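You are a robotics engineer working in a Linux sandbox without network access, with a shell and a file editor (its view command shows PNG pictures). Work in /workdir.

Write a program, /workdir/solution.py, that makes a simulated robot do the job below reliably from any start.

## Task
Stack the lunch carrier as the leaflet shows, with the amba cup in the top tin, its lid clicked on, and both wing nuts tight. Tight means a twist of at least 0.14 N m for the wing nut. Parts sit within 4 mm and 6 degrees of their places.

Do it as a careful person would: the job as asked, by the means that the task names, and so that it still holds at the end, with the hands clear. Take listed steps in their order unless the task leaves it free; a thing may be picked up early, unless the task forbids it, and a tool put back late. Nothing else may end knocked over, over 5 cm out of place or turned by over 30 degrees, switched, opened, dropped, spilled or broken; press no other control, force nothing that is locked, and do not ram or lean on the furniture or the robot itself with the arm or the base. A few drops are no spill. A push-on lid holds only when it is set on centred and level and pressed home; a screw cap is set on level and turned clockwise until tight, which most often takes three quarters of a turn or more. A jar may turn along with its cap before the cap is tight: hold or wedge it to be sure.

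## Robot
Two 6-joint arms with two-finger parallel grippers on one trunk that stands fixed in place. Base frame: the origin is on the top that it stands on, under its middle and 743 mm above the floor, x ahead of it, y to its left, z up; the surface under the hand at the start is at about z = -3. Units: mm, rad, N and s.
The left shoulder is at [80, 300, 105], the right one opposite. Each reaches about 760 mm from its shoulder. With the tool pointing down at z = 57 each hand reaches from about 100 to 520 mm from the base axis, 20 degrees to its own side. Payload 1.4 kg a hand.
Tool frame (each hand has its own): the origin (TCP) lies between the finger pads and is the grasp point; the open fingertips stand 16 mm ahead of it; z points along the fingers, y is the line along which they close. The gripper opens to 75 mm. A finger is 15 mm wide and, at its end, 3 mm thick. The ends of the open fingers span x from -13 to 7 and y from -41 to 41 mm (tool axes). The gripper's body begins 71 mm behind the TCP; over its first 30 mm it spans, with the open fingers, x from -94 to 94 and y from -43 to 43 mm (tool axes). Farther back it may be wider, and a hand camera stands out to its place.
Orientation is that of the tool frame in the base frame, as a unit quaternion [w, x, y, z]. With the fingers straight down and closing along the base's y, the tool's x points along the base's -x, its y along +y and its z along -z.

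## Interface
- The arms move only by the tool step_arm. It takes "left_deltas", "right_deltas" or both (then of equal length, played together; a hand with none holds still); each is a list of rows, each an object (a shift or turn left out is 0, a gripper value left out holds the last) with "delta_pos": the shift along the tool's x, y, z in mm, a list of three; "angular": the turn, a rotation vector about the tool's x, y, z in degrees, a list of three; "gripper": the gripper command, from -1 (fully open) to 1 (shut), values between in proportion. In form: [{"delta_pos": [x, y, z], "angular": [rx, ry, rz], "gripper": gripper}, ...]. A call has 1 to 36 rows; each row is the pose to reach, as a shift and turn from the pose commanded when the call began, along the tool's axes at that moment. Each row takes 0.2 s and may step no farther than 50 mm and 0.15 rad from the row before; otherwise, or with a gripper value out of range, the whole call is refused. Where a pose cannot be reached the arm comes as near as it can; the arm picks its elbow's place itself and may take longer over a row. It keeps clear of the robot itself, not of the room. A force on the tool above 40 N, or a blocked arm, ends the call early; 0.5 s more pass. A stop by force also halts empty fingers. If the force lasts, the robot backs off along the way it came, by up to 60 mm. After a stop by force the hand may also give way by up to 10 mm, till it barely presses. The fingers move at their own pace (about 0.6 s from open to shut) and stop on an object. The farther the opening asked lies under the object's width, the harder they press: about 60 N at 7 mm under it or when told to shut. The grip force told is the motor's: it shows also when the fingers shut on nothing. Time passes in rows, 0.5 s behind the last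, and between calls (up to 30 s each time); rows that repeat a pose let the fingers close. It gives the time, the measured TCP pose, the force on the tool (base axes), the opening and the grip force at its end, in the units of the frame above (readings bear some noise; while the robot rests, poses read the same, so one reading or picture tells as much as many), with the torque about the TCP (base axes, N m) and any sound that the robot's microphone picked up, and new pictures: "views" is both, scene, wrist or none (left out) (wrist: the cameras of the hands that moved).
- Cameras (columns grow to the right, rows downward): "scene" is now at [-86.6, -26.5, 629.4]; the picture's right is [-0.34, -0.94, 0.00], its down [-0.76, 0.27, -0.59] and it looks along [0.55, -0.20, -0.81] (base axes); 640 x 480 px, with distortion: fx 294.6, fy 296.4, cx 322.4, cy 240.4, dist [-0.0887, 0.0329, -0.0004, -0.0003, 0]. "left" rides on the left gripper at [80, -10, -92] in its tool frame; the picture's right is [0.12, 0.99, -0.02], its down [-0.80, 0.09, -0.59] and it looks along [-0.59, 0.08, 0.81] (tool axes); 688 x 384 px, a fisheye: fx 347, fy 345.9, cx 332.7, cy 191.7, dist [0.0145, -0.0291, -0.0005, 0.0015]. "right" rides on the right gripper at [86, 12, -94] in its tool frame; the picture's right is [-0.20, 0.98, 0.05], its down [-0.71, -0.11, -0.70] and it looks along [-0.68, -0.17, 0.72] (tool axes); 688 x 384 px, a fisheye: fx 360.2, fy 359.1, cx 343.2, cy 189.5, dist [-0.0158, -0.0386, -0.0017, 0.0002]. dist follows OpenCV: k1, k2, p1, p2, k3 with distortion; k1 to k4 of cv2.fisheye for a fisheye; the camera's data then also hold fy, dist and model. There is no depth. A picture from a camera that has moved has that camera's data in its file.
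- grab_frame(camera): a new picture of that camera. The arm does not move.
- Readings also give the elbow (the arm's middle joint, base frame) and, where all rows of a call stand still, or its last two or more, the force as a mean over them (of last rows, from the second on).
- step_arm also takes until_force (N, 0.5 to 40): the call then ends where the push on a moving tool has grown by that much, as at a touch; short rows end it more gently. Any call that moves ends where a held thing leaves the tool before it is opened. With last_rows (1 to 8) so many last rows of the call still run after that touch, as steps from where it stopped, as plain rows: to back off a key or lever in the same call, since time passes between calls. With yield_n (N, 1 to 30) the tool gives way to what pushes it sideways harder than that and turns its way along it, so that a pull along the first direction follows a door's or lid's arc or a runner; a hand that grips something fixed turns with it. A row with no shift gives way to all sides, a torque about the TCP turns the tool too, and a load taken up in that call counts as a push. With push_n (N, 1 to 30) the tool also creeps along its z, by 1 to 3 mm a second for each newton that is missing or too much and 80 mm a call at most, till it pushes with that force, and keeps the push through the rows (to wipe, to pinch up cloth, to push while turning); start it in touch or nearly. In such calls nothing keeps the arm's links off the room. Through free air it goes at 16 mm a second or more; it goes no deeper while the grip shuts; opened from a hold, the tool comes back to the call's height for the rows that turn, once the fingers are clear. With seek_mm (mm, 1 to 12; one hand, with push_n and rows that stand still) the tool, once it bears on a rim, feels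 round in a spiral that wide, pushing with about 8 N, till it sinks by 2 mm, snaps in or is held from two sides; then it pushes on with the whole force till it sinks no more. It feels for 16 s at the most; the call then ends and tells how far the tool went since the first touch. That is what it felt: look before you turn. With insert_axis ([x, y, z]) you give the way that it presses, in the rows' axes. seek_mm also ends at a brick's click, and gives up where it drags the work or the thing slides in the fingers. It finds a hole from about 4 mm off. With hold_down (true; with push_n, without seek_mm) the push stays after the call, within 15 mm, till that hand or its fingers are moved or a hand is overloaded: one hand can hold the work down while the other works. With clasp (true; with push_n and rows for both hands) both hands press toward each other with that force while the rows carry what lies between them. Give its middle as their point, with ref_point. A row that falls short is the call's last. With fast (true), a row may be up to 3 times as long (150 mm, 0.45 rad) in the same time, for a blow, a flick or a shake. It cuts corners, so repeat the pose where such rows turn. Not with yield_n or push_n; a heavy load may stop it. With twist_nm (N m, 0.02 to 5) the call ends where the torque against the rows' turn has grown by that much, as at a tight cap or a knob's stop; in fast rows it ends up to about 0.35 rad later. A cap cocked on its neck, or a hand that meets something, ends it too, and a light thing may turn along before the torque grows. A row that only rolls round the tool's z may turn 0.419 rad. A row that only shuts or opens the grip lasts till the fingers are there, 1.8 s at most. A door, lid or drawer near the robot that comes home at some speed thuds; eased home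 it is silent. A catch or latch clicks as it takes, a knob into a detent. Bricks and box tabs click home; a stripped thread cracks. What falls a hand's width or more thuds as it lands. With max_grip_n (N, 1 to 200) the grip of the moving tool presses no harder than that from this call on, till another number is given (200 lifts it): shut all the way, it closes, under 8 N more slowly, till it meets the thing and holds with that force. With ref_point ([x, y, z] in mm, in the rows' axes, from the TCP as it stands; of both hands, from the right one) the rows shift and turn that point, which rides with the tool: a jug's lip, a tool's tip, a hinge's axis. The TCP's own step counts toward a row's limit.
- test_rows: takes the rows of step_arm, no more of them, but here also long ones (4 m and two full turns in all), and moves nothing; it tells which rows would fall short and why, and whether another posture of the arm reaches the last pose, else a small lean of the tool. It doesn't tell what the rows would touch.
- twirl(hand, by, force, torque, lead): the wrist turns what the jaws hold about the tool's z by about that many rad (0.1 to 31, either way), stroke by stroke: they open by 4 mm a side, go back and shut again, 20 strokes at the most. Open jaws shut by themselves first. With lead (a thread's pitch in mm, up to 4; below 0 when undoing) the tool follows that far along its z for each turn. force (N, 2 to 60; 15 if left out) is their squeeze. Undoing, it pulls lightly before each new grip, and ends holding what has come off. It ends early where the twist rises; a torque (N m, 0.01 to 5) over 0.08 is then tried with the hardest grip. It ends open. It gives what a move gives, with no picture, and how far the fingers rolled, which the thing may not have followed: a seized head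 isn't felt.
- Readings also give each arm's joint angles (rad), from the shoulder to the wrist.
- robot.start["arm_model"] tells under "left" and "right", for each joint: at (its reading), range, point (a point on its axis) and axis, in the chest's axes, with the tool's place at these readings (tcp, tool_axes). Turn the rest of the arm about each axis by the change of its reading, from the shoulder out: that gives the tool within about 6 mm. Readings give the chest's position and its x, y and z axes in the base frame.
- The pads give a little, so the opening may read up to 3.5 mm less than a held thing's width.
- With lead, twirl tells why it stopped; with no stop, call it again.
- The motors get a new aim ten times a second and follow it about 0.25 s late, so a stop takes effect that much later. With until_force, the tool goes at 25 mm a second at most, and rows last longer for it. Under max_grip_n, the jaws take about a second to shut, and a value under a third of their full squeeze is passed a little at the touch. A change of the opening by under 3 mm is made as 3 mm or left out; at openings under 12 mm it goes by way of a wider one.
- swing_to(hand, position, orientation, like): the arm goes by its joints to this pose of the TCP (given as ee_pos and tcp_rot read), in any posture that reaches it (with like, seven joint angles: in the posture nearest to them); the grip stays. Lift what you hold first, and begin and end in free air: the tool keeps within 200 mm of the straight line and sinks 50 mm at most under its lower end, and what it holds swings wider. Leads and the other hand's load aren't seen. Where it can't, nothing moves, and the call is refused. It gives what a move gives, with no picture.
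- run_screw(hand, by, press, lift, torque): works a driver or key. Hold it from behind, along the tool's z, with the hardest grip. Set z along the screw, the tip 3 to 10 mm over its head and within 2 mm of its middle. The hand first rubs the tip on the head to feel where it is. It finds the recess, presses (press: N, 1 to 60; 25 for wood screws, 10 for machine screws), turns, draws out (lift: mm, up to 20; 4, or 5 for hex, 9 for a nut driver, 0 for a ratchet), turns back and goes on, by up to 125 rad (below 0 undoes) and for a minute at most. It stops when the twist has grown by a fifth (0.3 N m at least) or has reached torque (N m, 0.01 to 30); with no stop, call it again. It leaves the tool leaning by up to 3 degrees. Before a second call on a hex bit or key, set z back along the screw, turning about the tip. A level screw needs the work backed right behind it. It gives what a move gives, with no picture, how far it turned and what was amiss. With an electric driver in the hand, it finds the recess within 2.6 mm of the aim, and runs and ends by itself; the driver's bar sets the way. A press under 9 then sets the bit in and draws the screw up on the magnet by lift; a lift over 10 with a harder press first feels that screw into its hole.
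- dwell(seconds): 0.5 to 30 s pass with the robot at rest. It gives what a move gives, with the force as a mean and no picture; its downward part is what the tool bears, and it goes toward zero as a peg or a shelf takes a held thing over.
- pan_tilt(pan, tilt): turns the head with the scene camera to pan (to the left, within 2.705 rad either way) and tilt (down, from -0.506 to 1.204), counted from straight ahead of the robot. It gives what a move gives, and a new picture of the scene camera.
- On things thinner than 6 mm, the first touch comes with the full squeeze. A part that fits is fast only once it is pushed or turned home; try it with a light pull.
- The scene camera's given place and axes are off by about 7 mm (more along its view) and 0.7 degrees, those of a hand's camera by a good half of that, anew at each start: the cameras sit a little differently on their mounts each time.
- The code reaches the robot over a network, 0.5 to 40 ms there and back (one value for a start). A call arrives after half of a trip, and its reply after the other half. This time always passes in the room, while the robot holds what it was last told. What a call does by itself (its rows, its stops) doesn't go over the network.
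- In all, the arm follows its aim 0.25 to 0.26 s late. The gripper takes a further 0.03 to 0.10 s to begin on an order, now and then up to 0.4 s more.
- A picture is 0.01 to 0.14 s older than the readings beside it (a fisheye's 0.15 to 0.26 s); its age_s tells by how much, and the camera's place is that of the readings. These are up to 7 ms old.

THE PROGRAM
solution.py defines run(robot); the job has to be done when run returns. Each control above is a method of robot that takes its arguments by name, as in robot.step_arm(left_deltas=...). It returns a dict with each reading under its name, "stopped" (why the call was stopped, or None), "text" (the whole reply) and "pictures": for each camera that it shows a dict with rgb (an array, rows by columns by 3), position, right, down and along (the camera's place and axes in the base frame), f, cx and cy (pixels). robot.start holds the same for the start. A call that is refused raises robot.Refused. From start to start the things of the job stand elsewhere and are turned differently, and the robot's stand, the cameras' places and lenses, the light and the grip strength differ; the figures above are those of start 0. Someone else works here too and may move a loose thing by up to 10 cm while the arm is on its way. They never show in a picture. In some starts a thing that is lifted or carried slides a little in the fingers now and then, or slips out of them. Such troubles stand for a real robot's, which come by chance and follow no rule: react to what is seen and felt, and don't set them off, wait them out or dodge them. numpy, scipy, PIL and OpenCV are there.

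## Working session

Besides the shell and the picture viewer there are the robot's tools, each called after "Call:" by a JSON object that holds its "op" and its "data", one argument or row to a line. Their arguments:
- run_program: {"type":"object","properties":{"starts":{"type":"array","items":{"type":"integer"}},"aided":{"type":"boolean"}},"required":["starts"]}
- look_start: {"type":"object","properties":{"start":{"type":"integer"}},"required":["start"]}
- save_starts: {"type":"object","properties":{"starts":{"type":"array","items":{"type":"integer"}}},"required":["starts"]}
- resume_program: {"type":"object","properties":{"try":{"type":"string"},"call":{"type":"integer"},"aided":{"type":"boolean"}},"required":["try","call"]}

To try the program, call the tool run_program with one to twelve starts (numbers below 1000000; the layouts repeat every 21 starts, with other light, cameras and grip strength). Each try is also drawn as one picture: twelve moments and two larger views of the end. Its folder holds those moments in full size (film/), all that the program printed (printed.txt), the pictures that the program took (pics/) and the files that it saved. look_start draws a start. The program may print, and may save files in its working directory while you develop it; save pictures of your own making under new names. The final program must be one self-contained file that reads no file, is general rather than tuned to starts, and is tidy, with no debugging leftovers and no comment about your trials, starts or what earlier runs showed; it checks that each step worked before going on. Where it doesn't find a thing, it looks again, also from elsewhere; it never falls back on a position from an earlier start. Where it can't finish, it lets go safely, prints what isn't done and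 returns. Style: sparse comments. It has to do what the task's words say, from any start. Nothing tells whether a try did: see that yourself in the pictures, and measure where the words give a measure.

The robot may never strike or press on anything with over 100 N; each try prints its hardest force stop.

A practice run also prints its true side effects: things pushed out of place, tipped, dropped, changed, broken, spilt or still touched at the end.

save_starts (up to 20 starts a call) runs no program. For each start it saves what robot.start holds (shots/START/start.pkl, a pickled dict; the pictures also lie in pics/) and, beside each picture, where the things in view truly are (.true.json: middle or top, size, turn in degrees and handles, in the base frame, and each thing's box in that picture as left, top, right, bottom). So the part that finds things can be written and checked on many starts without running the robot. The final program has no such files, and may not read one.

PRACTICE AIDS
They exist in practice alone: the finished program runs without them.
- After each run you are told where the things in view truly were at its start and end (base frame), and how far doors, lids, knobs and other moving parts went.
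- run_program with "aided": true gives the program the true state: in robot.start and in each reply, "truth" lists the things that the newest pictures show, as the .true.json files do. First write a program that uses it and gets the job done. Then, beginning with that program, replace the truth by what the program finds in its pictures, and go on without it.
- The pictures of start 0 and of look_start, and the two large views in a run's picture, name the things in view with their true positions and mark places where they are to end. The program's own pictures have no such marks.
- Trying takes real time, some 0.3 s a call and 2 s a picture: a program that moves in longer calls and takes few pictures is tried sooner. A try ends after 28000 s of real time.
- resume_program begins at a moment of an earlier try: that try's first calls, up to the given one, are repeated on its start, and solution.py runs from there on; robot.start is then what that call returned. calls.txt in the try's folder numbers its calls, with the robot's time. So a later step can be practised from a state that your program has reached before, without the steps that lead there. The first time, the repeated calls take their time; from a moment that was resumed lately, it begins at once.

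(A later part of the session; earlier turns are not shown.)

```bash
cd /workdir; cat src/8_handling.py src/7_grips.py
```

```text
# Finding, taking and setting down

def count_alike(tools, others, mm, rad):
    return sum((norm(tools[..., :3, 3] - other[:3, 3]) < mm) & ((tools * other)[..., :3, :3].sum((-1, -2)) > 3 - rad ** 2)
               for other in others)


def intrusion(hand, tools):
    """How far the wrist comes into the room that the other arm needs for watching."""
    wrist = (tools @ pose(WRIST_IN_TOOL))[..., :2, 3]
    return np.maximum(300 - norm(wrist - arm_base(OTHER[hand])[:2]), 0)


class Handler:
    def __init__(self, robot):
        self.rig = Rig(robot)
        self.world, self.space = self.rig.world, self.rig.space
        self.failed, self.barred = [], {hand: [] for hand in SIDE}

    def sweep(self, pans=(-1.15, -0.4, 0.4, 1.15), tilt=0.95):
        """Look over the table with the head; tells how well each part was seen at best."""
        views = [self.rig.gaze(pan, tilt) for pan in pans]
        self.space.find_board()
        self.space.widen()
        return {name: max(view[name] for view in views) for name in PARTS}

    def survey(self):
        """Look over the table with the arms in three places, as they hide much of it; then seek what is missing."""
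        rig = self.rig
        self.sweep()
        for hand in SIDE:
            rig.anchor(hand)
            rig.look(hand)
        for place in (lifted, parked):
            for hand in SIDE:
                with suppress(Trouble):
                    rig.travel(hand, place(hand))
                rig.look(hand)
            self.sweep()
        for name in PARTS:
            with suppress(Trouble):
                if name not in self.world.parent:
                    self.search(name)
                elif name in SMALL:
                    self.confirm(name)

    def inspect(self, point, distance, elevation=(0.75, 1.45)):
        hand = nearer_hand(point)
        self.rig.park(OTHER[hand])
        self.rig.go_and_see(hand, point, distance, elevation)
        return self.rig.look(hand)

    def search(self, name):
        """Find a loose part anew: with the head, else with the hands from where it was last seen outward."""
        world = self.world
        last = world.pose(name)[:2, 3] if name in world.parent else np.array([300.0, 0.0])
        self.rig.park_both()
        world.forget(name)
        for pan, tilt in self.space.rng.uniform((-0.3, 0.7), (0.3, 1.1), (3, 2)):
            if self.sweep(np.linspace(-1.3, 1.3, 5) + pan, tilt)[name] > 1.5 and name not in SMALL:
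                return
            if name in world.parent:
                break
        spots = np.mgrid[130:600:190, -700:701:200].reshape(2, -1).T
        spots = spots[self.space.distance(np.c_[spots, np.full(len(spots), 400)]) > 0]
        spots = [last, *spots[np.argsort(norm(spots - last))]]
        for _ in range(40):
            if not spots:
                break
            guess = world.pose(name)[:2, 3] if name in world.parent else None
            with suppress(Trouble):
                if guess is None:
                    self.inspect(np.r_[spots.pop(0), world.table], 280)
                elif self.inspect(np.r_[guess, world.table], 200)[name] > 1.2:
                    return
            if guess is not None:
                world.forget(name)
        raise Trouble("the %s is nowhere to be seen" % name)

    def confirm(self, name):
        """Take a close look at a small loose part, and seek it if it is not there."""
        self.world.doubt(name, on_table(8, 0.4))
        with suppress(NoWay):
            if all(self.inspect(self.world.pose(name)[:3, 3], far)[name] < 1.2 for far in (200, 260)):
                self.search(name)

    def opening(self, name):
        return GRIPS[name].width * self.world.scale + GRIPS[name].spare

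    def holds(self, name, hand):
        width = GRIPS[name].width * self.world.scale
        return (8 if name in NUTS else max(width - 6, 0.7)) < self.world.gap[hand] < width + 4

    def hidden(self, name, hand, place, tools):
        """Whether other things hide a small part at this place from the hand's camera."""
        sights = np.linspace(apply(place, 9 * UP), (tools @ self.world.mount[hand])[..., :3, 3], 20)[1:]
        return name in SMALL and self.space.distance(sights, (name,), table=False).min(0) < 2

    def grip_scores(self, name, hand, place, rise=12, seated=False):
        """How good each grip is with the part at this place and up to so much higher; below zero where it will not do."""
        tools = place @ GRIPS[name].tools(self.world.scale, seated)
        away = ik(OTHER[hand], parked(OTHER[hand]))
        lifts = np.linspace(0, rise, int(rise / 50) + 2)
        room = np.min([joint_room(self.world.joints(hand, raised(lift) @ tools)) for lift in lifts], 0)
        score = np.where(room > 0.07, BEST_GRIP + 30 * np.minimum(room - 0.3, 0) - GRIPS[name].cost[:, None], -1e3)
        for lift in (*lifts, rise + 35):
            ok = score > 0
            clear = self.space.fits(hand, raised(lift) @ tools[ok], 0.03, gap=self.opening(name), moved={name: place}, other=away)
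            score[ok] += np.clip(clear - 8, -12, 0) / (3 if lift else 1.5) - 1e3 * (clear < 0) * (lift <= rise)
        tools = tools[score > 0]
        score[score > 0] -= intrusion(hand, tools) / 25 if seated else 6 * self.hidden(name, hand, place, tools @ raised(-15))
        return score

    def rise(self, name):
        """How far the part has to rise to come free."""
        return 12 + (self.world.parent[name] != "table" and (SEATS[name].entry - SEATS[name].z) * self.world.scale + 8)

    def take_scores(self, name, hand):
        place = self.world.pose(name)
        tools = place @ GRIPS[name].tools(self.world.scale)
        return (self.grip_scores(name, hand, place, self.rise(name))
                - 3 * count_alike(tools, self.failed, 25, 0.4) - 1e3 * count_alike(tools, self.barred[hand], 12, 0.2))

    def at_hand(self, name, least=0):
        return any(self.take_scores(name, hand).max() > least for hand in SIDE)

    def close_in(self, hand, target, cameras):
        rig, world = self.rig, self.world
        if norm((target() - world.pose(hand))[:3, 3]) > 35:
            raise Trouble("things lie otherwise than expected")
        rig.slide(hand, target(), 5, learn=True)
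        for _ in range(4):
            rig.look(*cameras)
            step = step_between(world.pose(hand) @ raised(12), target() @ raised(12))
            if norm(step[:3]) < 1.8:
                break
            rig.nudge(hand, step, apply(world.pose(hand), 12 * UP), spread(1, 0.03))

    def approach(self, name, hand, tool):
        """From where to come to a grip: along the fingers, which keeps the part in view, or else more from above."""
        ways = np.linspace(-tool[:3, 2], UP, 4)
        ways = np.vstack([ways, ways[1] + ring(0.5, 0, 9)[1:]])
        path = pose(np.multiply.outer((15, 30, 45), ways)) @ tool
        clear = np.minimum((self.space.fits(hand, path, 0.03, gap=self.opening(name)).T - (0, 3, 6)).min(-1), 8)
        hidden = self.hidden(name, hand, self.world.pose(name), path[-1])
        return ways[(clear - 3 * norm(ways - ways[0]) - 6 * hidden).argmax()]

    def pick(self, name, hand, grip):
        rig, world = self.rig, self.world
        planned, rise, loose = world.pose(name) @ grip, self.rise(name), world.parent[name] == "table"

        def target():
            tools = world.pose(name) @ GRIPS[name].turns @ grip
            return tools[norm(step_between(planned, tools)[:, 3:]).argmin()]

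        rig.park(OTHER[hand])
        if not rig.reaches(hand, planned):
            self.barred[hand].append(planned)
            raise Barred("the arm would meet the robot")
        self.failed.append(planned)
        way = self.approach(name, hand, planned)
        rig.travel(hand, pose(45 * way) @ planned, self.opening(name))
        least = 1.5 if PARTS[name].lines else 0.6
        for height in (22, 10, 0):
            world.doubt(name, on_table(4, 0.05) / (1 if height == 22 else 3))
            if name == "frame":
                rig.face(target()[:3, 3])
            seen, change = rig.look(hand)[name], step_between(planned, target())
            if seen < least and height == 22 and not self.hidden(name, hand, world.pose(name), world.pose(hand)):
                raise (Lost if loose else Trouble)("the %s is not to be seen" % name)
            if norm(change[:3]) > 25 or norm(change[3:]) > 0.35:
                raise Trouble("the %s lies otherwise than expected" % name)
            if height:
                rig.slide(hand, pose(height * way) @ target())
        self.close_in(hand, target, (hand,))
        rig.jaws(hand, 0, max_grip_n=GRIPS[name].force)
        if not self.holds(name, hand):
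            rig.jaws(hand, self.opening(name))
            world.doubt(name, on_table(8, 0.3))
            raise Trouble("the fingers missed the %s" % name)
        world.attach(name, hand, spread(3, 0.06))
        rig.look(hand)
        self.failed.pop()
        rig.withdraw(hand, UP, max(rise, 40))
        self.look_at_load(name, hand)
        self.check_hold(name, hand)

    def look_at_load(self, name, hand):
        """See how the part lies in the fingers now. The frame may slide along its rod, which only the head can see."""
        self.world.doubt(name, spread(1.2, 0.035))
        self.rig.look(hand)
        if name == "frame":
            self.world.doubt_height(name, 25)
            self.rig.face(self.world.pose(name)[:3, 3])

    def check_hold(self, name, hand):
        if not self.holds(name, hand):
            raise Trouble("the %s slipped" % name)

    def best_turn(self, name, hand, place, turns, lifts):
        """The turn of the held part at which the arm has most room at this place."""
        tools = place @ turns @ self.world.relative(hand, name)
        room = np.min([joint_room(self.world.joints(hand, raised(lift) @ tools)) for lift in lifts], 0)
        away = ik(OTHER[hand], parked(OTHER[hand]))
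        low, high = (self.space.fits(hand, raised(lift) @ tools, 0.03, gap=self.opening(name), cargo=False, other=away)
                     for lift in (0, lifts[-1]))
        score = np.minimum(low, 12) + np.minimum(high, 30) / 3 + 40 * np.minimum(room, 0.3) - 1e3 * (room < 0.03)
        if score.max() < -3:
            raise Trouble("no room to set the %s down" % name)
        return turns[(score - intrusion(hand, tools) / 25 - 1e3 * (score < -3)).argmax()]

    def bring(self, name, hand, place, **options):
        return self.rig.slide(hand, place @ self.world.relative(hand, name), **options)

    def release(self, name, hand, parent):
        rig, world = self.rig, self.world
        world.attach(name, parent, spread(2, 0.03))
        rig.follow(hand, world.q[hand][None])
        rig.jaws(hand, self.opening(name) - 4)

    def lower(self, name, hand, place):
        """Bring the held part down on the table; tells whether it got there."""
        rig, world = self.rig, self.world
        rig.travel(hand, raised(25) @ place @ world.relative(hand, name))
        for height in (10, -2):
            self.look_at_load(name, hand)
            try:
                self.bring(name, hand, raised(height) @ place, mm=max(height, 4))
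            except NoWay:
                rig.withdraw(hand, -UP, 13)
        self.look_at_load(name, hand)
        return apply(world.pose(name), PARTS[name].shell)[:, 2].min() < world.table + 10 or not self.holds(name, hand)

    def leave(self, name, hand):
        self.release(name, hand, "table")
        self.world.settle(name, 4, 0.1)
        self.rig.withdraw(hand, -self.world.pose(hand)[:3, 2] if name == "frame" else UP)
        self.rig.look(hand)

    def free_places(self, name, centre, count):
        """Resting poses with room round them, at random but mostly near the centre."""
        world, space, part = self.world, self.space, PARTS[name]
        spots = centre + space.rng.normal(size=(5000, 2)) * np.linspace(4, 17, 5000)[:, None] ** 2
        bases = np.min([norm(spots - arm_base(hand)[:2]) for hand in SIDE], 0)
        spots = spots[((spots > (140, space.bench[0])) & (spots < (520, space.bench[1]))).all(-1) & (bases > 200)]
        yaws = space.rng.uniform(-np.pi, np.pi, len(spots))
        places = pose(np.c_[spots, np.full(len(spots), world.table)], rot(2, yaws))
        footprint = np.unique(apply(part.rest, part.shell * world.scale) * (1, 1, 0), axis=0)
        for height in (8, EAR_Z):
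            outline = apply(raised(height) @ places, footprint)
            places = places[space.distance(outline, (name,), table=False).min(-1) > 30]
        return places[:count] @ part.rest

    def shift(self, name, places, worth):
        """Carry the part to the best of the places that a hand can bring it to."""
        take = {hand: self.take_scores(name, hand) for hand in SIDE}
        best = 0.0, None
        for i in np.argsort(worth)[::-1]:
            if worth[i] + 2 * BEST_GRIP < best[0]:
                break
            for hand in (hand for hand in SIDE if take[hand].max() > 0):
                scores = take[hand] + self.grip_scores(name, hand, places[i]).max(-1)[:, None] + worth[i]
                if scores.max() > best[0]:
                    best = scores.max(), (hand, np.unravel_index(scores.argmax(), scores.shape), places[i])
        if not best[1]:
            raise Lost("there is no way to move the %s" % name)
        hand, grip, place = best[1]
        self.pick(name, hand, GRIPS[name].tools(self.world.scale)[grip])
        if not self.lower(name, hand, place @ self.best_turn(name, hand, place, GRIPS[name].turns, (0, 25))):
            self.rig.withdraw(hand, UP)
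            raise Trouble("the %s does not come down on the table" % name)
        self.leave(name, hand)

    def drag(self, name):
        """Draw a low part that no grip reaches into the open, with shut fingertips behind it."""
        rig, world = self.rig, self.world
        hand, behind = nearer_hand(world.pose(name)[:3, 3]), 18 if name in NUTS else 36

        def spot():
            return apply(world.pose(name), 8 * UP) * (1, 1, 0) + (world.table + 4) * UP

        out = (spot() - arm_base(hand)) * (1, 1, 0)
        pulls = np.vstack([ring(length, 0, 17)[1:] for length in (90, 55, 30)])
        gain = np.array([self.grip_scores(name, hand, pose(pull) @ world.pose(name)).max() for pull in pulls])
        if norm(out) > 620:
            gain = np.where(pulls @ out < -0.9 * norm(out) * norm(pulls), np.maximum(gain, 1) + 30 * (name == "cap"), gain)
        useful = np.nonzero((gain > 0) & (np.abs(spot() + pulls)[:, 1] < max(abs(spot()[1]) + 1, 450)))[0].repeat(1000)
        pulls, gain = pulls[useful], gain[useful]
        swerve, lean, roll = self.space.rng.uniform((-1, 0.1, -1.6), (1, 1.15, 1.6), (len(pulls), 3)).T
        swerve *= 0.3 if norm(out) > 560 else 2
        tips = pose(-behind * pulls / norm(pulls)[:, None], aim(bearing(out) + swerve, lean, roll)) @ raised(-16)
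        score = gain + norm(pulls) / 15 + 4 * np.cos(2 * roll) ** 2
        for count, step in enumerate((0 * UP, pulls, pulls * 0.55, pulls * 0.1, 25 * UP)):
            ok = score > 0
            clear = self.space.fits(hand, (pose(spot() + step) @ tips)[ok], 0.06, gap=0, skip=(name,), table=not count)
            score[ok] = (score[ok] + np.minimum(clear, 20) / 3) * (clear > 2 * bool(count))
        if not score.any():
            raise Lost("the %s is out of reach" % name)
        tip, pull = tips[score.argmax()], pulls[score.argmax()]

        def target(above):
            return pose(spot() + above * UP) @ tip

        rig.park(OTHER[hand])
        rig.jaws(hand, 0, max_grip_n=20)
        rig.travel(hand, target(25))
        world.doubt(name, on_table(4, 0.05))
        if rig.look(hand)[name] < 0.6:
            raise Lost("the %s is not to be seen" % name)
        self.close_in(hand, partial(target, 12), (hand,))
        start = target(-7)
        rig.slide(hand, start, 4)
        rig.slide(hand, pose(pull) @ start, 6, start=start)
        world.lay(name, world.pose(name)[:3, 3] + 0.9 * pull, bearing(world.pose(name)[:3, 0]), 25, 1)
        rig.withdraw(hand, UP)
        self.confirm(name)

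    def stage(self, name, later):
        """Move the part to where a hand can take it in a way that suits its seat."""
        if name in SMALL + ("cup",) and not self.at_hand(name):
            return self.drag(name)
        here = self.world.pose(name)[:2, 3]
        places = self.free_places(name, (300, here[1] / 2), 2000)
        places = places[norm(places[:, :2, 3] - SWEET_SPOT) > 190][:80]
        worth = [max((self.grip_scores(name, hand, place).max(-1) + later[hand]).max() for hand in SIDE)
                 for place in places]
        spots = places[:, :2, 3]
        self.shift(name, places, np.maximum(worth, 15 - norm(spots - (300, 0)) / 40) - norm(spots - here) / 150)

    def take(self, name, later):
        """Pick the part up, given each hand's scores at the seat for the ways of holding it. Tells the hand."""
        fair = max(scores.max() for scores in later.values()) - 5 - len(self.failed)
        later = {hand: np.where(scores > fair, scores, -1e3) for hand, scores in later.items()}
        for _ in range(6):
            scores = np.array([self.take_scores(name, hand) + later[hand][:, None] for hand in SIDE])
            if scores.max() > 0:
                side, way, spin = np.unravel_index(scores.argmax(), scores.shape)
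                hand = list(SIDE)[side]
                self.pick(name, hand, GRIPS[name].tools(self.world.scale)[way, spin])
                return hand
            self.stage(name, later)
        raise Trouble("no grip suits the %s" % name)

    def put_aside(self, name, hand):
        """Set a held part on the table, as near as there is room and as level as its grip allows."""
        world = self.world
        grip, spots = world.relative(hand, name), self.free_places(name, world.pose(name)[:2, 3], 300)
        for tilt in (0, 0.25, -0.25, 0.5, -0.5):
            places = spots @ pose(r=turn(tilt * grip[:3, 1]))
            places = raised(world.table - apply(places, PARTS[name].shell * world.scale)[..., 2].min(-1)) @ places
            fits = np.min([self.space.fits(hand, raised(lift) @ places @ grip, gap=self.opening(name), cargo=False)
                           for lift in (2, 25)], 0) >= 0
            if fits.any():
                self.lower(name, hand, places[fits.argmax()])
                return self.leave(name, hand)
        raise Trouble("no room to put the %s aside" % name)
# Grips

BEST_GRIP = 33
SWEET_SPOT = np.array([320.0, 0.0])


class Grip:
    """Tool poses on a part, as (way of holding, turn by which the part looks the same)."""

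    def __init__(self, ways, turns, width, spare, force, seat_turns=None):
        self.place, self.axes, self.depth, self.cost = (np.array(column, float) for column in zip(*ways))
        self.turns, self.seat_turns = (spun(np.arange(n) * 2 * np.pi / n) for n in (turns, seat_turns or turns))
        self.width, self.spare, self.force = width, spare, force

    def tools(self, scale, seated=False):
        return (self.seat_turns if seated else self.turns) @ (pose(self.place * scale, self.axes) @ raised(-self.depth))[:, None]


def round_grip(z, width, force):
    ways = [((0, 0, z), aim(0, lean), 11, 4 * abs(lean - 0.35)) for lean in np.linspace(-0.44, 0.84, 17)]
    return Grip(ways, 24, width, 18, force)


TIN_GRIP = Grip([(rot(2, side * angle) @ (0, side * TIN_RADIUS, 42), aim(side * angle, lean), 10, 6 * abs(lean - 0.5))
                 for side in (1, -1) for angle in np.arange(-1.0, 1.05, 0.2) for lean in np.arange(0.35, 1.05, 0.13)],
                2, 3, 22, 200)
BY_THE_WINGS = [((0, 0, WING_Z), aim(np.pi / 2, side * lean), 12.5, 3 * abs(lean - 1.45))
                for side in (1, -1) for lean in np.arange(0.4, 2.35, 0.1)]
BY_THE_ENDS = [((0, 0, 10), rot(0, -np.pi / 2) @ aim(side + slant, lean), 12.5, 4 + 4 * abs(slant) + lean)
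               for side in (0, np.pi) for slant in np.linspace(-0.8, 0.8, 5) for lean in np.linspace(0, 0.76, 7)]
NUT_GRIP = Grip(BY_THE_WINGS + BY_THE_ENDS, 2, 32, 16, 40, 36)
GRIPS = {
    "frame": Grip([((ROD_X, 0, z), aim(heading, lean), 4, abs(lean - 1.2) + z / 100) for z in (85, 130, 175)
                   for heading in (1.3, 1.6, 1.9, -1.3, -1.6, -1.9) for lean in (1.05, 1.2, 1.35)], 2, 5.6, 34, 200),
    **dict.fromkeys(TINS, TIN_GRIP), **dict.fromkeys(NUTS, NUT_GRIP),
    "cup": round_grip(20, 42, 25), "cap": round_grip(7.5, 49, 20), "lid": round_grip(23, 25, 200),
    "handle": Grip([((0, 0, GRIP_Z), rot(1, tilt) @ aim(np.pi / 2, lean), 6, 3 * abs(lean - 0.6) + 4 * abs(tilt))
                    for lean in np.arange(0.2, 1.0, 0.1) for tilt in np.linspace(-0.4, 0.4, 5)], 2, 16, 24, 200),
}
EAR_GRIP = Grip([((-ROD_X, 0, PLATE_TOP + level * TIN_PITCH + EAR_Z), aim(heading, lean), 10,
                  4 * abs(heading) + 4 * abs(lean - 1.2) + level)
                 for level in (2, 3) for heading in np.linspace(-0.3, 0.3, 5) for lean in np.arange(0.9, 1.5, 0.1)],
                1, 23, 22, 200)

Seat = namedtuple("Seat", "base x z entry")
SEATS = {  # on which part each one ends, where, and the height at which it first meets its guide
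    **{name: Seat("frame", 0, PLATE_TOP + i * TIN_PITCH, ROD_TOP - EAR_Z + EAR_HALF) for i, name in enumerate(TINS)},
    "cup": Seat("cream", 0, 7, 14), "cap": Seat("cup", 0, 21, 27), "lid": Seat("cream", 0, 41, 46),
    "handle": Seat("frame", 0, 203, ROD_TOP),
    NUTS[0]: Seat("frame", ROD_X, 214.5, ROD_TOP), NUTS[1]: Seat("frame", -ROD_X, 214.5, ROD_TOP),
}
```

```bash
cd /workdir; cat src/5_plan.py src/6_rig.py
```

```text
# Room to move

OPEN = 75.0
MUST_STAY_LEVEL = TINS + ("cup", "frame")


class Trouble(Exception):
    """A step that did not go as planned."""


class Lost(Trouble):
    """A part that is not where it was thought to be."""


class NoWay(Trouble):
    """A move that was not begun, as there is no room for it."""


class Barred(NoWay):
    """A grip at which the arm would meet the robot."""


def balls(a, b, count, radius):
    return np.c_[np.linspace(a, b, count), np.full(count, radius)]


FINGER = np.vstack([balls((7 - r, r, z), (max(z - 21, -85) + r, r, z), count, r) for z, r, count in (
    (14.5, 1.5, 3), (9, 2, 3), (2, 2.7, 3), (-8, 3.7, 4), (-20, 5, 4), (-33, 7.3, 4), (-47, 10, 4), (-60, 12, 4))])
PALM = np.vstack([balls((-80, y, -80), (-4, y, -80), 5, 12) for y in (-31, 0, 31)] + [
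    balls((-84, 0, -100), (-44, 0, -100), 2, 16), balls((-44, 0, -110), (-44, 0, -185), 4, 34)])
LIMBS = (balls((0, 0, 70), (0, 0, 264), 5, 48), balls((10, 0, 45), (245, 0, 60), 6, 46),
         balls((28, 0, -30), (60, 0, -74), 2, 36))
TRUNK = np.vstack([balls((-62, 0, 20), (-90, 0, 620), 12, 70), balls((0, 0, 105), (0, 0, 155), 2, (50, 63))]
                  + [balls((60, y, 10), (60, y, 105), 2, 70) for y in (300, -300)]
                  + [balls((x, y - 75, -5), (x, y + 75, -5), 5, 46) for x in (45, 75) for y in (300, -300)])


class Space:
    WIDEST_BOARD = 445

    def __init__(self, world):
        self.world, self.board, self.rng = world, None, np.random.default_rng(0)
        self.sides, self.bench = (-640.0, 640.0), (-330.0, 330.0)

    def widen(self):
        """The table is sure to reach as far as the arms' feet and the tins; other work may stand beyond the parts."""
        across = {name: self.world.pose(name)[1, 3] for name in self.world.parent}
        sides = [*self.sides, *(y + np.sign(y) * 110 for y in across.values())]
        bench = [*self.bench, *(across.get(name, 0) for name in TINS)]
        self.sides, self.bench = (min(sides), max(sides)), (min(bench), max(bench))

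    def hand_balls(self, hand, gap):
        mount = self.world.mount[hand]
        camera = apply(mount, (0, 0, -13))
        fingers = [(FINGER + (0, gap / 2, 0, 0)) * (1, s, 1, 1) for s in (1, -1)]
        out = np.vstack([*fingers, PALM, balls((-10, 0, -120), camera, 6, 9), [*camera, 21]])
        out[:, 3] += 0.03 * norm(out[:, :3] - 16 * UP)
        return out

    def arm_balls(self, hand, q, gap=None):
        frames = self.world.stand(hand) @ links(hand, q + self.world.joint_error(hand, q))
        groups = [*zip(frames, LIMBS), (frames[-1], self.hand_balls(hand, self.world.gap[hand] if gap is None else gap))]
        return (np.concatenate([apply(frame, group[:, :3]) for frame, group in groups], -2),
                np.concatenate([group[:, 3] for _, group in groups]), frames[-1])

    def distance(self, points, skip=(), moved=None, table=True):
        """From points to the nearest part or piece of furniture; moved gives other poses for parts."""
        world, flat = self.world, points.reshape(-1, 3)
        x, y, z = flat.T
        beyond = np.maximum(np.min([y - self.sides[0], self.sides[1] - y], 0), z - 300)
        far = np.minimum(np.min([z - world.table + (4 if table else 100), 790 - x, beyond], 0), 100)
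        for name in world.parent.keys() - set(skip):
            local = apply(inv(moved[name] if moved and name in moved else world.pose(name)), flat) / world.scale
            shell = PARTS[name].shell
            near = np.nonzero(((local > shell.min(0) - 90) & (local < shell.max(0) + 90)).all(-1))[0]
            far[near] = np.minimum(far[near], PARTS[name].distance(local[near]) * world.scale)
        if self.board:
            place, half, wall = self.board
            x, y, z = apply(inv(place), flat).T
            far = np.min([far, wall - y, np.max([np.abs(x) - half, (0.59 * z - y) / 1.16 - 8, z - 290], 0)], 0)
        return far.reshape(points.shape[:-1])

    def clearance(self, hand, q, gap=None, skip=(), moved=None, cargo=True, other=None, table=True):
        """The least gap round the arm and its load, for each posture; other: where the other arm will be."""
        world, name = self.world, self.world.held(hand)
        points, radii, tool = self.arm_balls(hand, q, gap)
        if name and cargo:
            shell = apply(tool @ world.relative(name, hand), PARTS[name].shell * world.scale)
            points, radii = np.concatenate([points, shell], -2), np.r_[radii, np.ones(shell.shape[-2])]
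        far = self.distance(points, (*skip, name), moved, table)
        partner = OTHER[hand]
        beside, size, _ = self.arm_balls(partner, np.reshape(world.q[partner] if other is None else other, (-1, 6)))
        big = size > 9
        robot = np.vstack([np.c_[beside[:, big].reshape(-1, 3), np.tile(size[big] + 32, len(beside))], TRUNK])
        squares = (points ** 2).sum(-1)[..., None] + (robot[:, :3] ** 2).sum(-1) - 2 * points @ robot[:, :3].T
        body = (np.sqrt(np.abs(squares)) - robot[:, 3]).min(-1)
        body[..., :3] = 100
        return (np.minimum(far, body) - radii).min(-1)

    def fits(self, hand, tools, room=0.12, **options):
        """Clearance at each tool pose; very low where the joints have no room."""
        q = self.world.joints(hand, tools)
        ok = joint_room(q) > room
        out = np.full(ok.shape, -1e3)
        if ok.any():
            out[ok] = np.concatenate([self.clearance(hand, part, **options)
                                      for part in np.array_split(q[ok], ok.sum() // 200 + 1)])
        return out

    def find_board(self):
        """Fit the leaflet's foot line and the wall behind it; its ends may be hidden, but no part lies under it."""
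        points = self.world.board_points[:, :2]
        if len(points) < 20:
            return
        a, b = points[self.rng.integers(len(points), size=(2, 300))]
        across = (b - a)[:, ::-1] * (1, -1) / (norm(b - a)[:, None] + 1e-9)
        inside = (np.abs(((points - a[:, None]) * across[:, None]).sum(-1)) < 12) & (norm(b - a) > 40)[:, None]
        points = points[inside[inside.sum(-1).argmax()]]
        if len(points) < 20:
            return
        middle = points.mean(0)
        back = np.linalg.svd(points - middle, full_matrices=False)[2][1]
        place = pose((*middle, self.world.table), rot(2, bearing(back * np.sign(back @ middle)) - np.pi / 2))
        low, high = np.percentile((points - middle) @ place[:2, 0], (0.5, 99.5))
        x, y, _ = apply(inv(place), np.reshape([self.world.pose(name)[:3, 3] for name in self.world.parent], (-1, 3))).T
        self.board, ends = None, []
        for end, s in ((low, -1), (high, 1)):
            sight = np.linspace(apply(place, (end + 20 * s, 0, 5)), self.world.head[:3, 3], 60)
            hidden = high - low < 370 or self.distance(sight[sight[:, 0] < 770], table=False).min() < 8
            most = 10 + hidden * max(self.WIDEST_BOARD - (high - low), 0)
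            ends.append(end + s * np.clip(np.min(s * (x - end) - 42, where=(y > -25) & (s * x > 0), initial=most), 5, most))
        low, high = ends
        self.board = place @ pose(((low + high) / 2, 0, 0)), (high - low) / 2, np.max(y + 70, initial=110)

    def route(self, hand, goal, gap=None, margin=34):
        """The legs of a way to the goal, as postures: trees grow from both ends until they meet."""
        world, name, rng = self.world, self.world.held(hand), self.rng
        ends = np.array([world.q[hand], goal])
        if joint_room(goal) < 0:
            raise NoWay("out of reach")
        gap = max(world.gap[hand], gap or 0)
        least, tools = self.clearance(hand, ends, gap) - 2, world.tool(hand, ends)
        level = name in MUST_STAY_LEVEL
        room = min(0.06, joint_room(ends).min() - 0.01)

        def free(q):
            gone = norm(apply(fk(hand, q)[:, None] - fk(hand, ends), PALM[::4, :3] * (1, 3, 1) + 80 * UP)).max(-1)
            need = np.minimum(margin, (least + gone * max(margin, 22) / 200).min(-1))
            ok = joint_room(q) > room
            if ok.any():
                ok[ok] = self.clearance(hand, q[ok], gap) >= need[ok]
            return ok

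        def line(a, b):
            q = np.linspace(a, b, int(np.abs(a - b).max() / 0.03) + 3)
            if not level:
                return q
            path = fk(hand, q)
            up = path[:, 2, :3]
            return ik(hand, path @ pose(r=turn(np.cross(np.linspace(up[0], up[-1], len(q)), up))))

        def grow(tree, target):
            branch = min(tree, key=lambda path: norm((path[-1] - target) * (2, 2, 2, 1, 1, 0.6)) * rng.uniform(1, 3))
            postures = line(branch[-1], target)
            ok = free(postures)
            if ok.all() or ok.argmin() > 2:
                tree.append(branch + [target if ok.all() else postures[ok.argmin() * 3 // 4]])
            return ok.all()

        def targets():
            yield ends[0]
            for lift in (25, 50, 100, 180):
                yield from world.joints(hand, raised(lift) @ tools[::-1])
            for reach in (0.4, 0.7, 1, 1, 1.5, 1.5):
                size = reach * rng.random((500, 1))
                step = size * rng.normal(size=(500, 6)) * spread(130, (0, 0, 1) if level else (0.5, 0.5, 1))
                step[:, 2] += 100 * size[:, 0]
                swing = pose(arm_base(hand)) @ spun(size[:, 0] * rng.normal(size=500)) @ pose(-arm_base(hand))
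                tries = world.joints(hand, swing @ shifted(tools[rng.integers(2, size=500)], step))
                yield from tries[free(tries)][:50]

        trees = [[ends[0]]], [[ends[1]]]
        for count, target in enumerate(targets()):
            if joint_room(target) > room:
                grow(trees[count % 2], target)
                if grow(trees[1 - count % 2], trees[count % 2][-1][-1]):
                    break
        else:
            if margin > 10:
                return self.route(hand, goal, gap, max(margin - 12, 10))
            raise NoWay("no free way for the %s arm" % hand)
        corners = trees[0][-1] + trees[1][-1][::-1]
        path, legs = np.vstack([line(a, b) for a, b in zip(corners, corners[1:])]), []
        while len(path) > 1:
            far = next((i for i in range(len(path) - 1, 4, -4) if free(line(path[0], path[i])).all()), 0)
            legs.append(line(path[0], path[far]) if far else path[:5])
            path = path[far or 4:]
        return legs

    def sight(self, hand, point, ways, distance, other):
        """How wide the free cone is, in rad, along each way from the point toward this hand's camera."""
        world, partner = self.world, OTHER[hand]
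        screens, size, tool = self.arm_balls(partner, world.q[partner] if other is None else other[0])
        load = {name: tool @ world.relative(name, partner) for name in [world.held(partner)] if name}
        along = np.geomspace(10, distance, 20)[:, None]
        rays = point + along[..., None] * ways
        beside = (cdist(rays.reshape(-1, 3), screens) - size).min(-1).reshape(rays.shape[:2])
        return (np.minimum(self.distance(rays, ("frame", "cup", "lid", *SMALL), load), beside) / along).min(0)

    def viewpoints(self, hand, point, distance, elevation, sights=(), other=None):
        """Tool poses, best first, from which the hand's camera sees the point, if possible across these lines of sight."""
        world, rng = self.world, self.rng
        low, high = np.array([(-4, -4, 0, 1, -0.36, -1), (4, 4, 1.5, 3, -0.1, 1)])

        def judge(views):
            heading, roll, slope, far, pitch, aside = views.T
            axes = aim(heading, np.pi / 2 - slope, roll)
            aside = aside * np.where(pitch < -0.3, 0.35, 0.13)  # clear of the camera's own fingers
            eyes = pose(point - distance * axes[..., 2] * far[:, None], axes @ rot(0, pitch) @ rot(1, aside))
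            tools = eyes @ inv(world.camera(hand)) @ world.pose(hand)
            clear = self.fits(hand, tools, gap=OPEN, other=other)
            cost = (3 * far + 8 * np.abs(slope - np.clip(slope, *elevation)) + 8 * ((pitch + 0.15) ** 2 + aside ** 2)
                    + np.maximum(26 - clear, 0) / 2 + 0.3 * np.nan_to_num(norm(world.joints(hand, tools) - world.q[hand])))
            cost += sum(6 * (axes[..., 2] @ sight / norm(sight)) ** 4 for sight in sights)
            cone = np.full(len(views), -1.0)
            cone[clear > -50] = self.sight(hand, point, -axes[clear > -50, :, 2], distance, other)
            return cost + np.interp(cone, (-0.05, 0.15), (10, 0)), tools, clear

        views = rng.uniform(low, high, (30000, 6))
        views = views[np.argsort(judge(views)[0])[:60]]
        for size in np.geomspace(0.12, 0.02, 8):
            tries = (views + size * (high - low).clip(0, 3) * rng.normal(size=(8, *views.shape))).clip(low, high)
            tries[0] = views
            views = tries[judge(tries.reshape(-1, 6))[0].reshape(8, -1).argmin(0), np.arange(len(views))]
        cost, tools, clear = judge(views)
        while (clear > 20).any():
            best = tools[np.where(clear > 20, cost, np.inf).argmin()]
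            clear[norm(world.joints(hand, tools) - world.joints(hand, best)) < 0.5] = 0
            yield best
# Moving the arms

def parked(hand):
    return pose((250, 480 * SIDE[hand], 230), aim(0.75 * SIDE[hand], 0.6))


def lifted(hand):
    return pose((320, 300 * SIDE[hand], 290), aim(0, 1.0))


def as_rows(start, tools):
    steps = step_between(pose(), inv(start) @ tools)
    return [{"delta_pos": step[:3].tolist(), "angular": np.degrees(step[3:]).tolist()} for step in steps]


class Rig:
    FRICTION = np.array([4, 13, 14, 14, 13, 12]) * 1e-3
    STIFFNESS = np.array([80, 80, 80, 13, 10, 10.0])
    JUMP = np.array([2.5, 3.5, 2.5, 2.2, 2.2, 3]) * 1e-3
    SUBSETS = (np.arange(64)[:, None] >> np.arange(6)) & 1

    def __init__(self, robot):
        self.robot, self.world, self.reply = robot, World(robot.start), robot.start
        self.space = Space(self.world)
        self.command = {hand: fk(hand, self.world.q[hand]) for hand in SIDE}
        self.lead = {hand: np.outer((-1, 1), self.FRICTION) for hand in SIDE}
        self.adrift, self.sounds = set(SIDE), ""

    def note(self, reply):
        self.reply = reply
        self.world.read(reply)
        self.sounds += "".join(line for line in reply["text"].splitlines() if line.startswith("heard"))
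        return reply

    def heard(self, *words):
        return any(word in self.sounds for word in words)

    def look(self, *cameras):
        """Take pictures; tells how much of each part they showed."""
        views = [self.world.see(camera, self.robot.grab_frame(camera=camera)["pictures"][camera]) for camera in cameras]
        return {name: sum(view[name] for view in views) for name in PARTS}

    def gaze(self, pan, tilt):
        reply = self.robot.pan_tilt(pan=float(np.clip(pan, -2.7, 2.7)), tilt=float(np.clip(tilt, 0.3, 1.2)))
        return self.world.see("scene", self.note(reply)["pictures"]["scene"])

    def face(self, point):
        way = point - self.world.head[:3, 3]
        return self.gaze(bearing(way), np.arctan2(-way[2], norm(way[:2])))

    def anchor(self, hand):
        """Command the pose outright: rows count from the commanded pose, which is unknown at first and after a stop."""
        q = self.world.q[hand]
        tool = self.command[hand] = fk(hand, q - self.sag(hand, q))
        orientation = np.roll(Rotation.from_matrix(tool[:3, :3]).as_quat(), 1)
        self.adrift.add(hand)
        with suppress(self.robot.Refused):
            if not self.note(self.robot.swing_to(hand=hand, position=tool[:3, 3].tolist(), orientation=orientation.tolist(),
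                                                 like=list(self.reply[hand + "_joint angles"])))["stopped"]:
                self.adrift.remove(hand)

    def sag(self, hand, q):
        return gravity(hand, q, self.world.load(hand))[1] / self.STIFFNESS

    def send(self, hand, postures, gap=None, **options):
        tools = [self.command[hand]]
        if np.isnan(postures).any():
            raise Trouble("out of reach")
        for tool in fk(hand, np.clip(postures, JOINT_LOW + 0.01, JOINT_HIGH - 0.01)):
            tools += [*straight(tools[-1], tool, 48, 0.145)]
        for first in range(1, len(tools), 36):
            part = np.array(tools[first:first + 36])
            rows = as_rows(self.command[hand], part)
            if gap is not None:
                rows[0]["gripper"] = float(np.clip(1 - 2 * gap / OPEN, -1, 1))
            reply = self.note(self.robot.step_arm(**{hand + "_deltas": rows}, **options))
            self.command[hand] = part[-1]
            if reply["stopped"] or "out of reach" in reply["text"]:
                for side in SIDE:
                    self.anchor(side)
                raise Trouble(reply["stopped"] or "the %s arm fell short" % hand)
        return self.reply

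    def follow(self, hand, postures, rest=2, learn=False, **options):
        """Pass through these readings, commanding each joint ahead by what its friction takes."""
        start, lead = self.world.q[hand], self.lead[hand]
        way, reached = np.zeros(postures.shape), start
        for i, posture in enumerate(postures):
            way[i] = np.sign(posture - reached) * (np.abs(posture - reached) > 0.0015)
            reached = np.where(way[i] != 0, posture, reached)
        commands = postures - self.sag(hand, postures) + lead.mean(0) + way * (lead[1] - lead[0]) / 2
        reply = self.send(hand, np.vstack([commands] + [commands[-1]] * rest), **options)
        if learn:
            short = np.clip(postures[-1] - self.world.q[hand], -0.012, 0.012)
            stuck = np.abs(self.world.q[hand] - start) < 0.3 * np.abs(postures[-1] - start)
            short = np.where(stuck & (way[-1] != 0), way[-1] * np.maximum(np.abs(short), 0.004), short)
            lead += short * np.where(way[-1] == [[-1], [1]], 0.6, 0.25 * (way[-1] != 0))
            lead.clip(np.outer((-2.3, -0.3), self.FRICTION), np.outer((0.3, 2.3), self.FRICTION), lead)
        return reply

    def past_slack(self, hand, postures):
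        """The readings that bring the links where these would without the gears' play."""
        world = self.world
        steps = postures - world.q[hand]
        play = np.maximum(world.x[world.slot[hand, "play"]], 0)
        return postures + play * (world.slack[hand] * np.abs(np.clip(steps / 0.002, -1, 1)) + np.clip(steps / 0.002, -1, 1))

    def slide(self, hand, tool, mm=12, rad=0.07, learn=False, start=None):
        postures = self.world.joints(hand, straight(self.world.pose(hand) if start is None else start, tool, mm, rad))
        if joint_room(postures).min() < -0.02:
            raise NoWay("out of reach")
        return self.follow(hand, self.past_slack(hand, postures), learn=learn)

    def nudge(self, hand, step, point, tolerance):
        """Make a small step about the point with as few joints as will do, since each one moves by jerks."""
        if norm(step[:3]) > 25:
            raise Trouble("things lie otherwise than expected")
        q = self.world.q[hand]
        jac, wish = self.world.jacobian(hand, point) / tolerance[:, None], step / tolerance
        used = jac * self.SUBSETS[:, None]
        moves = np.linalg.solve(used.swapaxes(1, 2) @ used + 100 * np.eye(6), (wish @ used)[..., None])[..., 0]
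        cost = norm(wish - moves @ jac.T) ** 2 + self.SUBSETS @ (norm(jac.T) * self.JUMP) ** 2
        move = moves[1 + cost[1:].argmin()]
        move = np.sign(move) * np.clip(np.abs(move), 0.002, 0.1)
        return self.follow(hand, self.past_slack(hand, q + move[None]), learn=True)

    def push(self, hand, force):
        """Bear on what the fingertips touch, by commanding each joint beyond it as far as its stiffness needs."""
        q = self.world.q[hand]
        torques = jacobian(hand, q, apply(fk(hand, q), 16 * UP))[:3].T @ force / 1e3
        goal = q + torques / self.STIFFNESS + np.tanh(torques / self.STIFFNESS / 0.02) * self.FRICTION
        return self.send(hand, np.vstack([np.linspace(ik(hand, self.command[hand]), goal, 4)[1:], goal, goal]))

    def travel(self, hand, tool, gap=None, rest=3, **options):
        pace, postures = 0.7 if self.world.held(hand) else 1.0, []
        for leg in self.space.route(hand, self.world.joints(hand, tool), gap, **options):
            tools = fk(hand, leg)
            steps = step_between(tools[:-1], tools[1:])
            rows = np.max([norm(steps[:, :3]) / 42, norm(steps[:, 3:]) / 0.13,
                           np.abs(np.diff(leg, axis=0)).max(-1) / 0.16], 0).cumsum() / pace
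            marks = np.r_[np.arange(1, rows[-1] - 0.5), max(rows[-1] - 0.3, rows[-1] / 2), rows[-1]]
            postures += zip(*(np.interp(marks, np.r_[0, rows], joint) for joint in leg.T))
        self.follow(hand, np.array(postures), rest, gap=gap)
        if hand in self.adrift:
            self.anchor(hand)

    def go_and_see(self, hand, point, *view):
        for tool in islice(self.space.viewpoints(hand, point, *view), 4):
            with suppress(NoWay):
                return self.travel(hand, tool, OPEN)
        raise NoWay("no place to look from")

    def jaws(self, hand, gap, **options):
        self.send(hand, ik(hand, self.command[hand])[None].repeat(2, 0), gap, **options)
        return self.world.gap[hand]

    def withdraw(self, hand, direction, distance=40):
        """Go straight that way, as far as there is room."""
        tool = self.world.pose(hand)
        path = straight(tool, pose(direction * max(distance, 0)) @ tool, 5, 1)
        clear = self.space.fits(hand, path, -0.01, cargo=False)
        count = np.argmin([*(clear > np.clip(clear[0], -50, 4) - 6), False])
        if count:
            self.slide(hand, path[count - 1])

    def reaches(self, hand, tool):
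        """Ask the robot, which knows its own body best, about a pose a little nearer to it."""
        tool = fk(hand, self.world.joints(hand, tool))
        ways = TRUNK[:, :3] - tool[:3, 3]
        way = ways[(norm(ways) - TRUNK[:, 3]).argmin()]
        rows = as_rows(self.command[hand], pose(9 * way / norm(way)) @ tool[None])
        return "no clear posture" not in self.robot.test_rows(**{hand + "_deltas": rows})["text"]

    def park(self, hand):
        if norm((parked(hand) - self.world.pose(hand))[:3, 3]) > 40:
            self.travel(hand, parked(hand), rest=1)

    def park_both(self):
        with suppress(Trouble):
            self.park("left")
        self.park("right")
        self.park("left")
```

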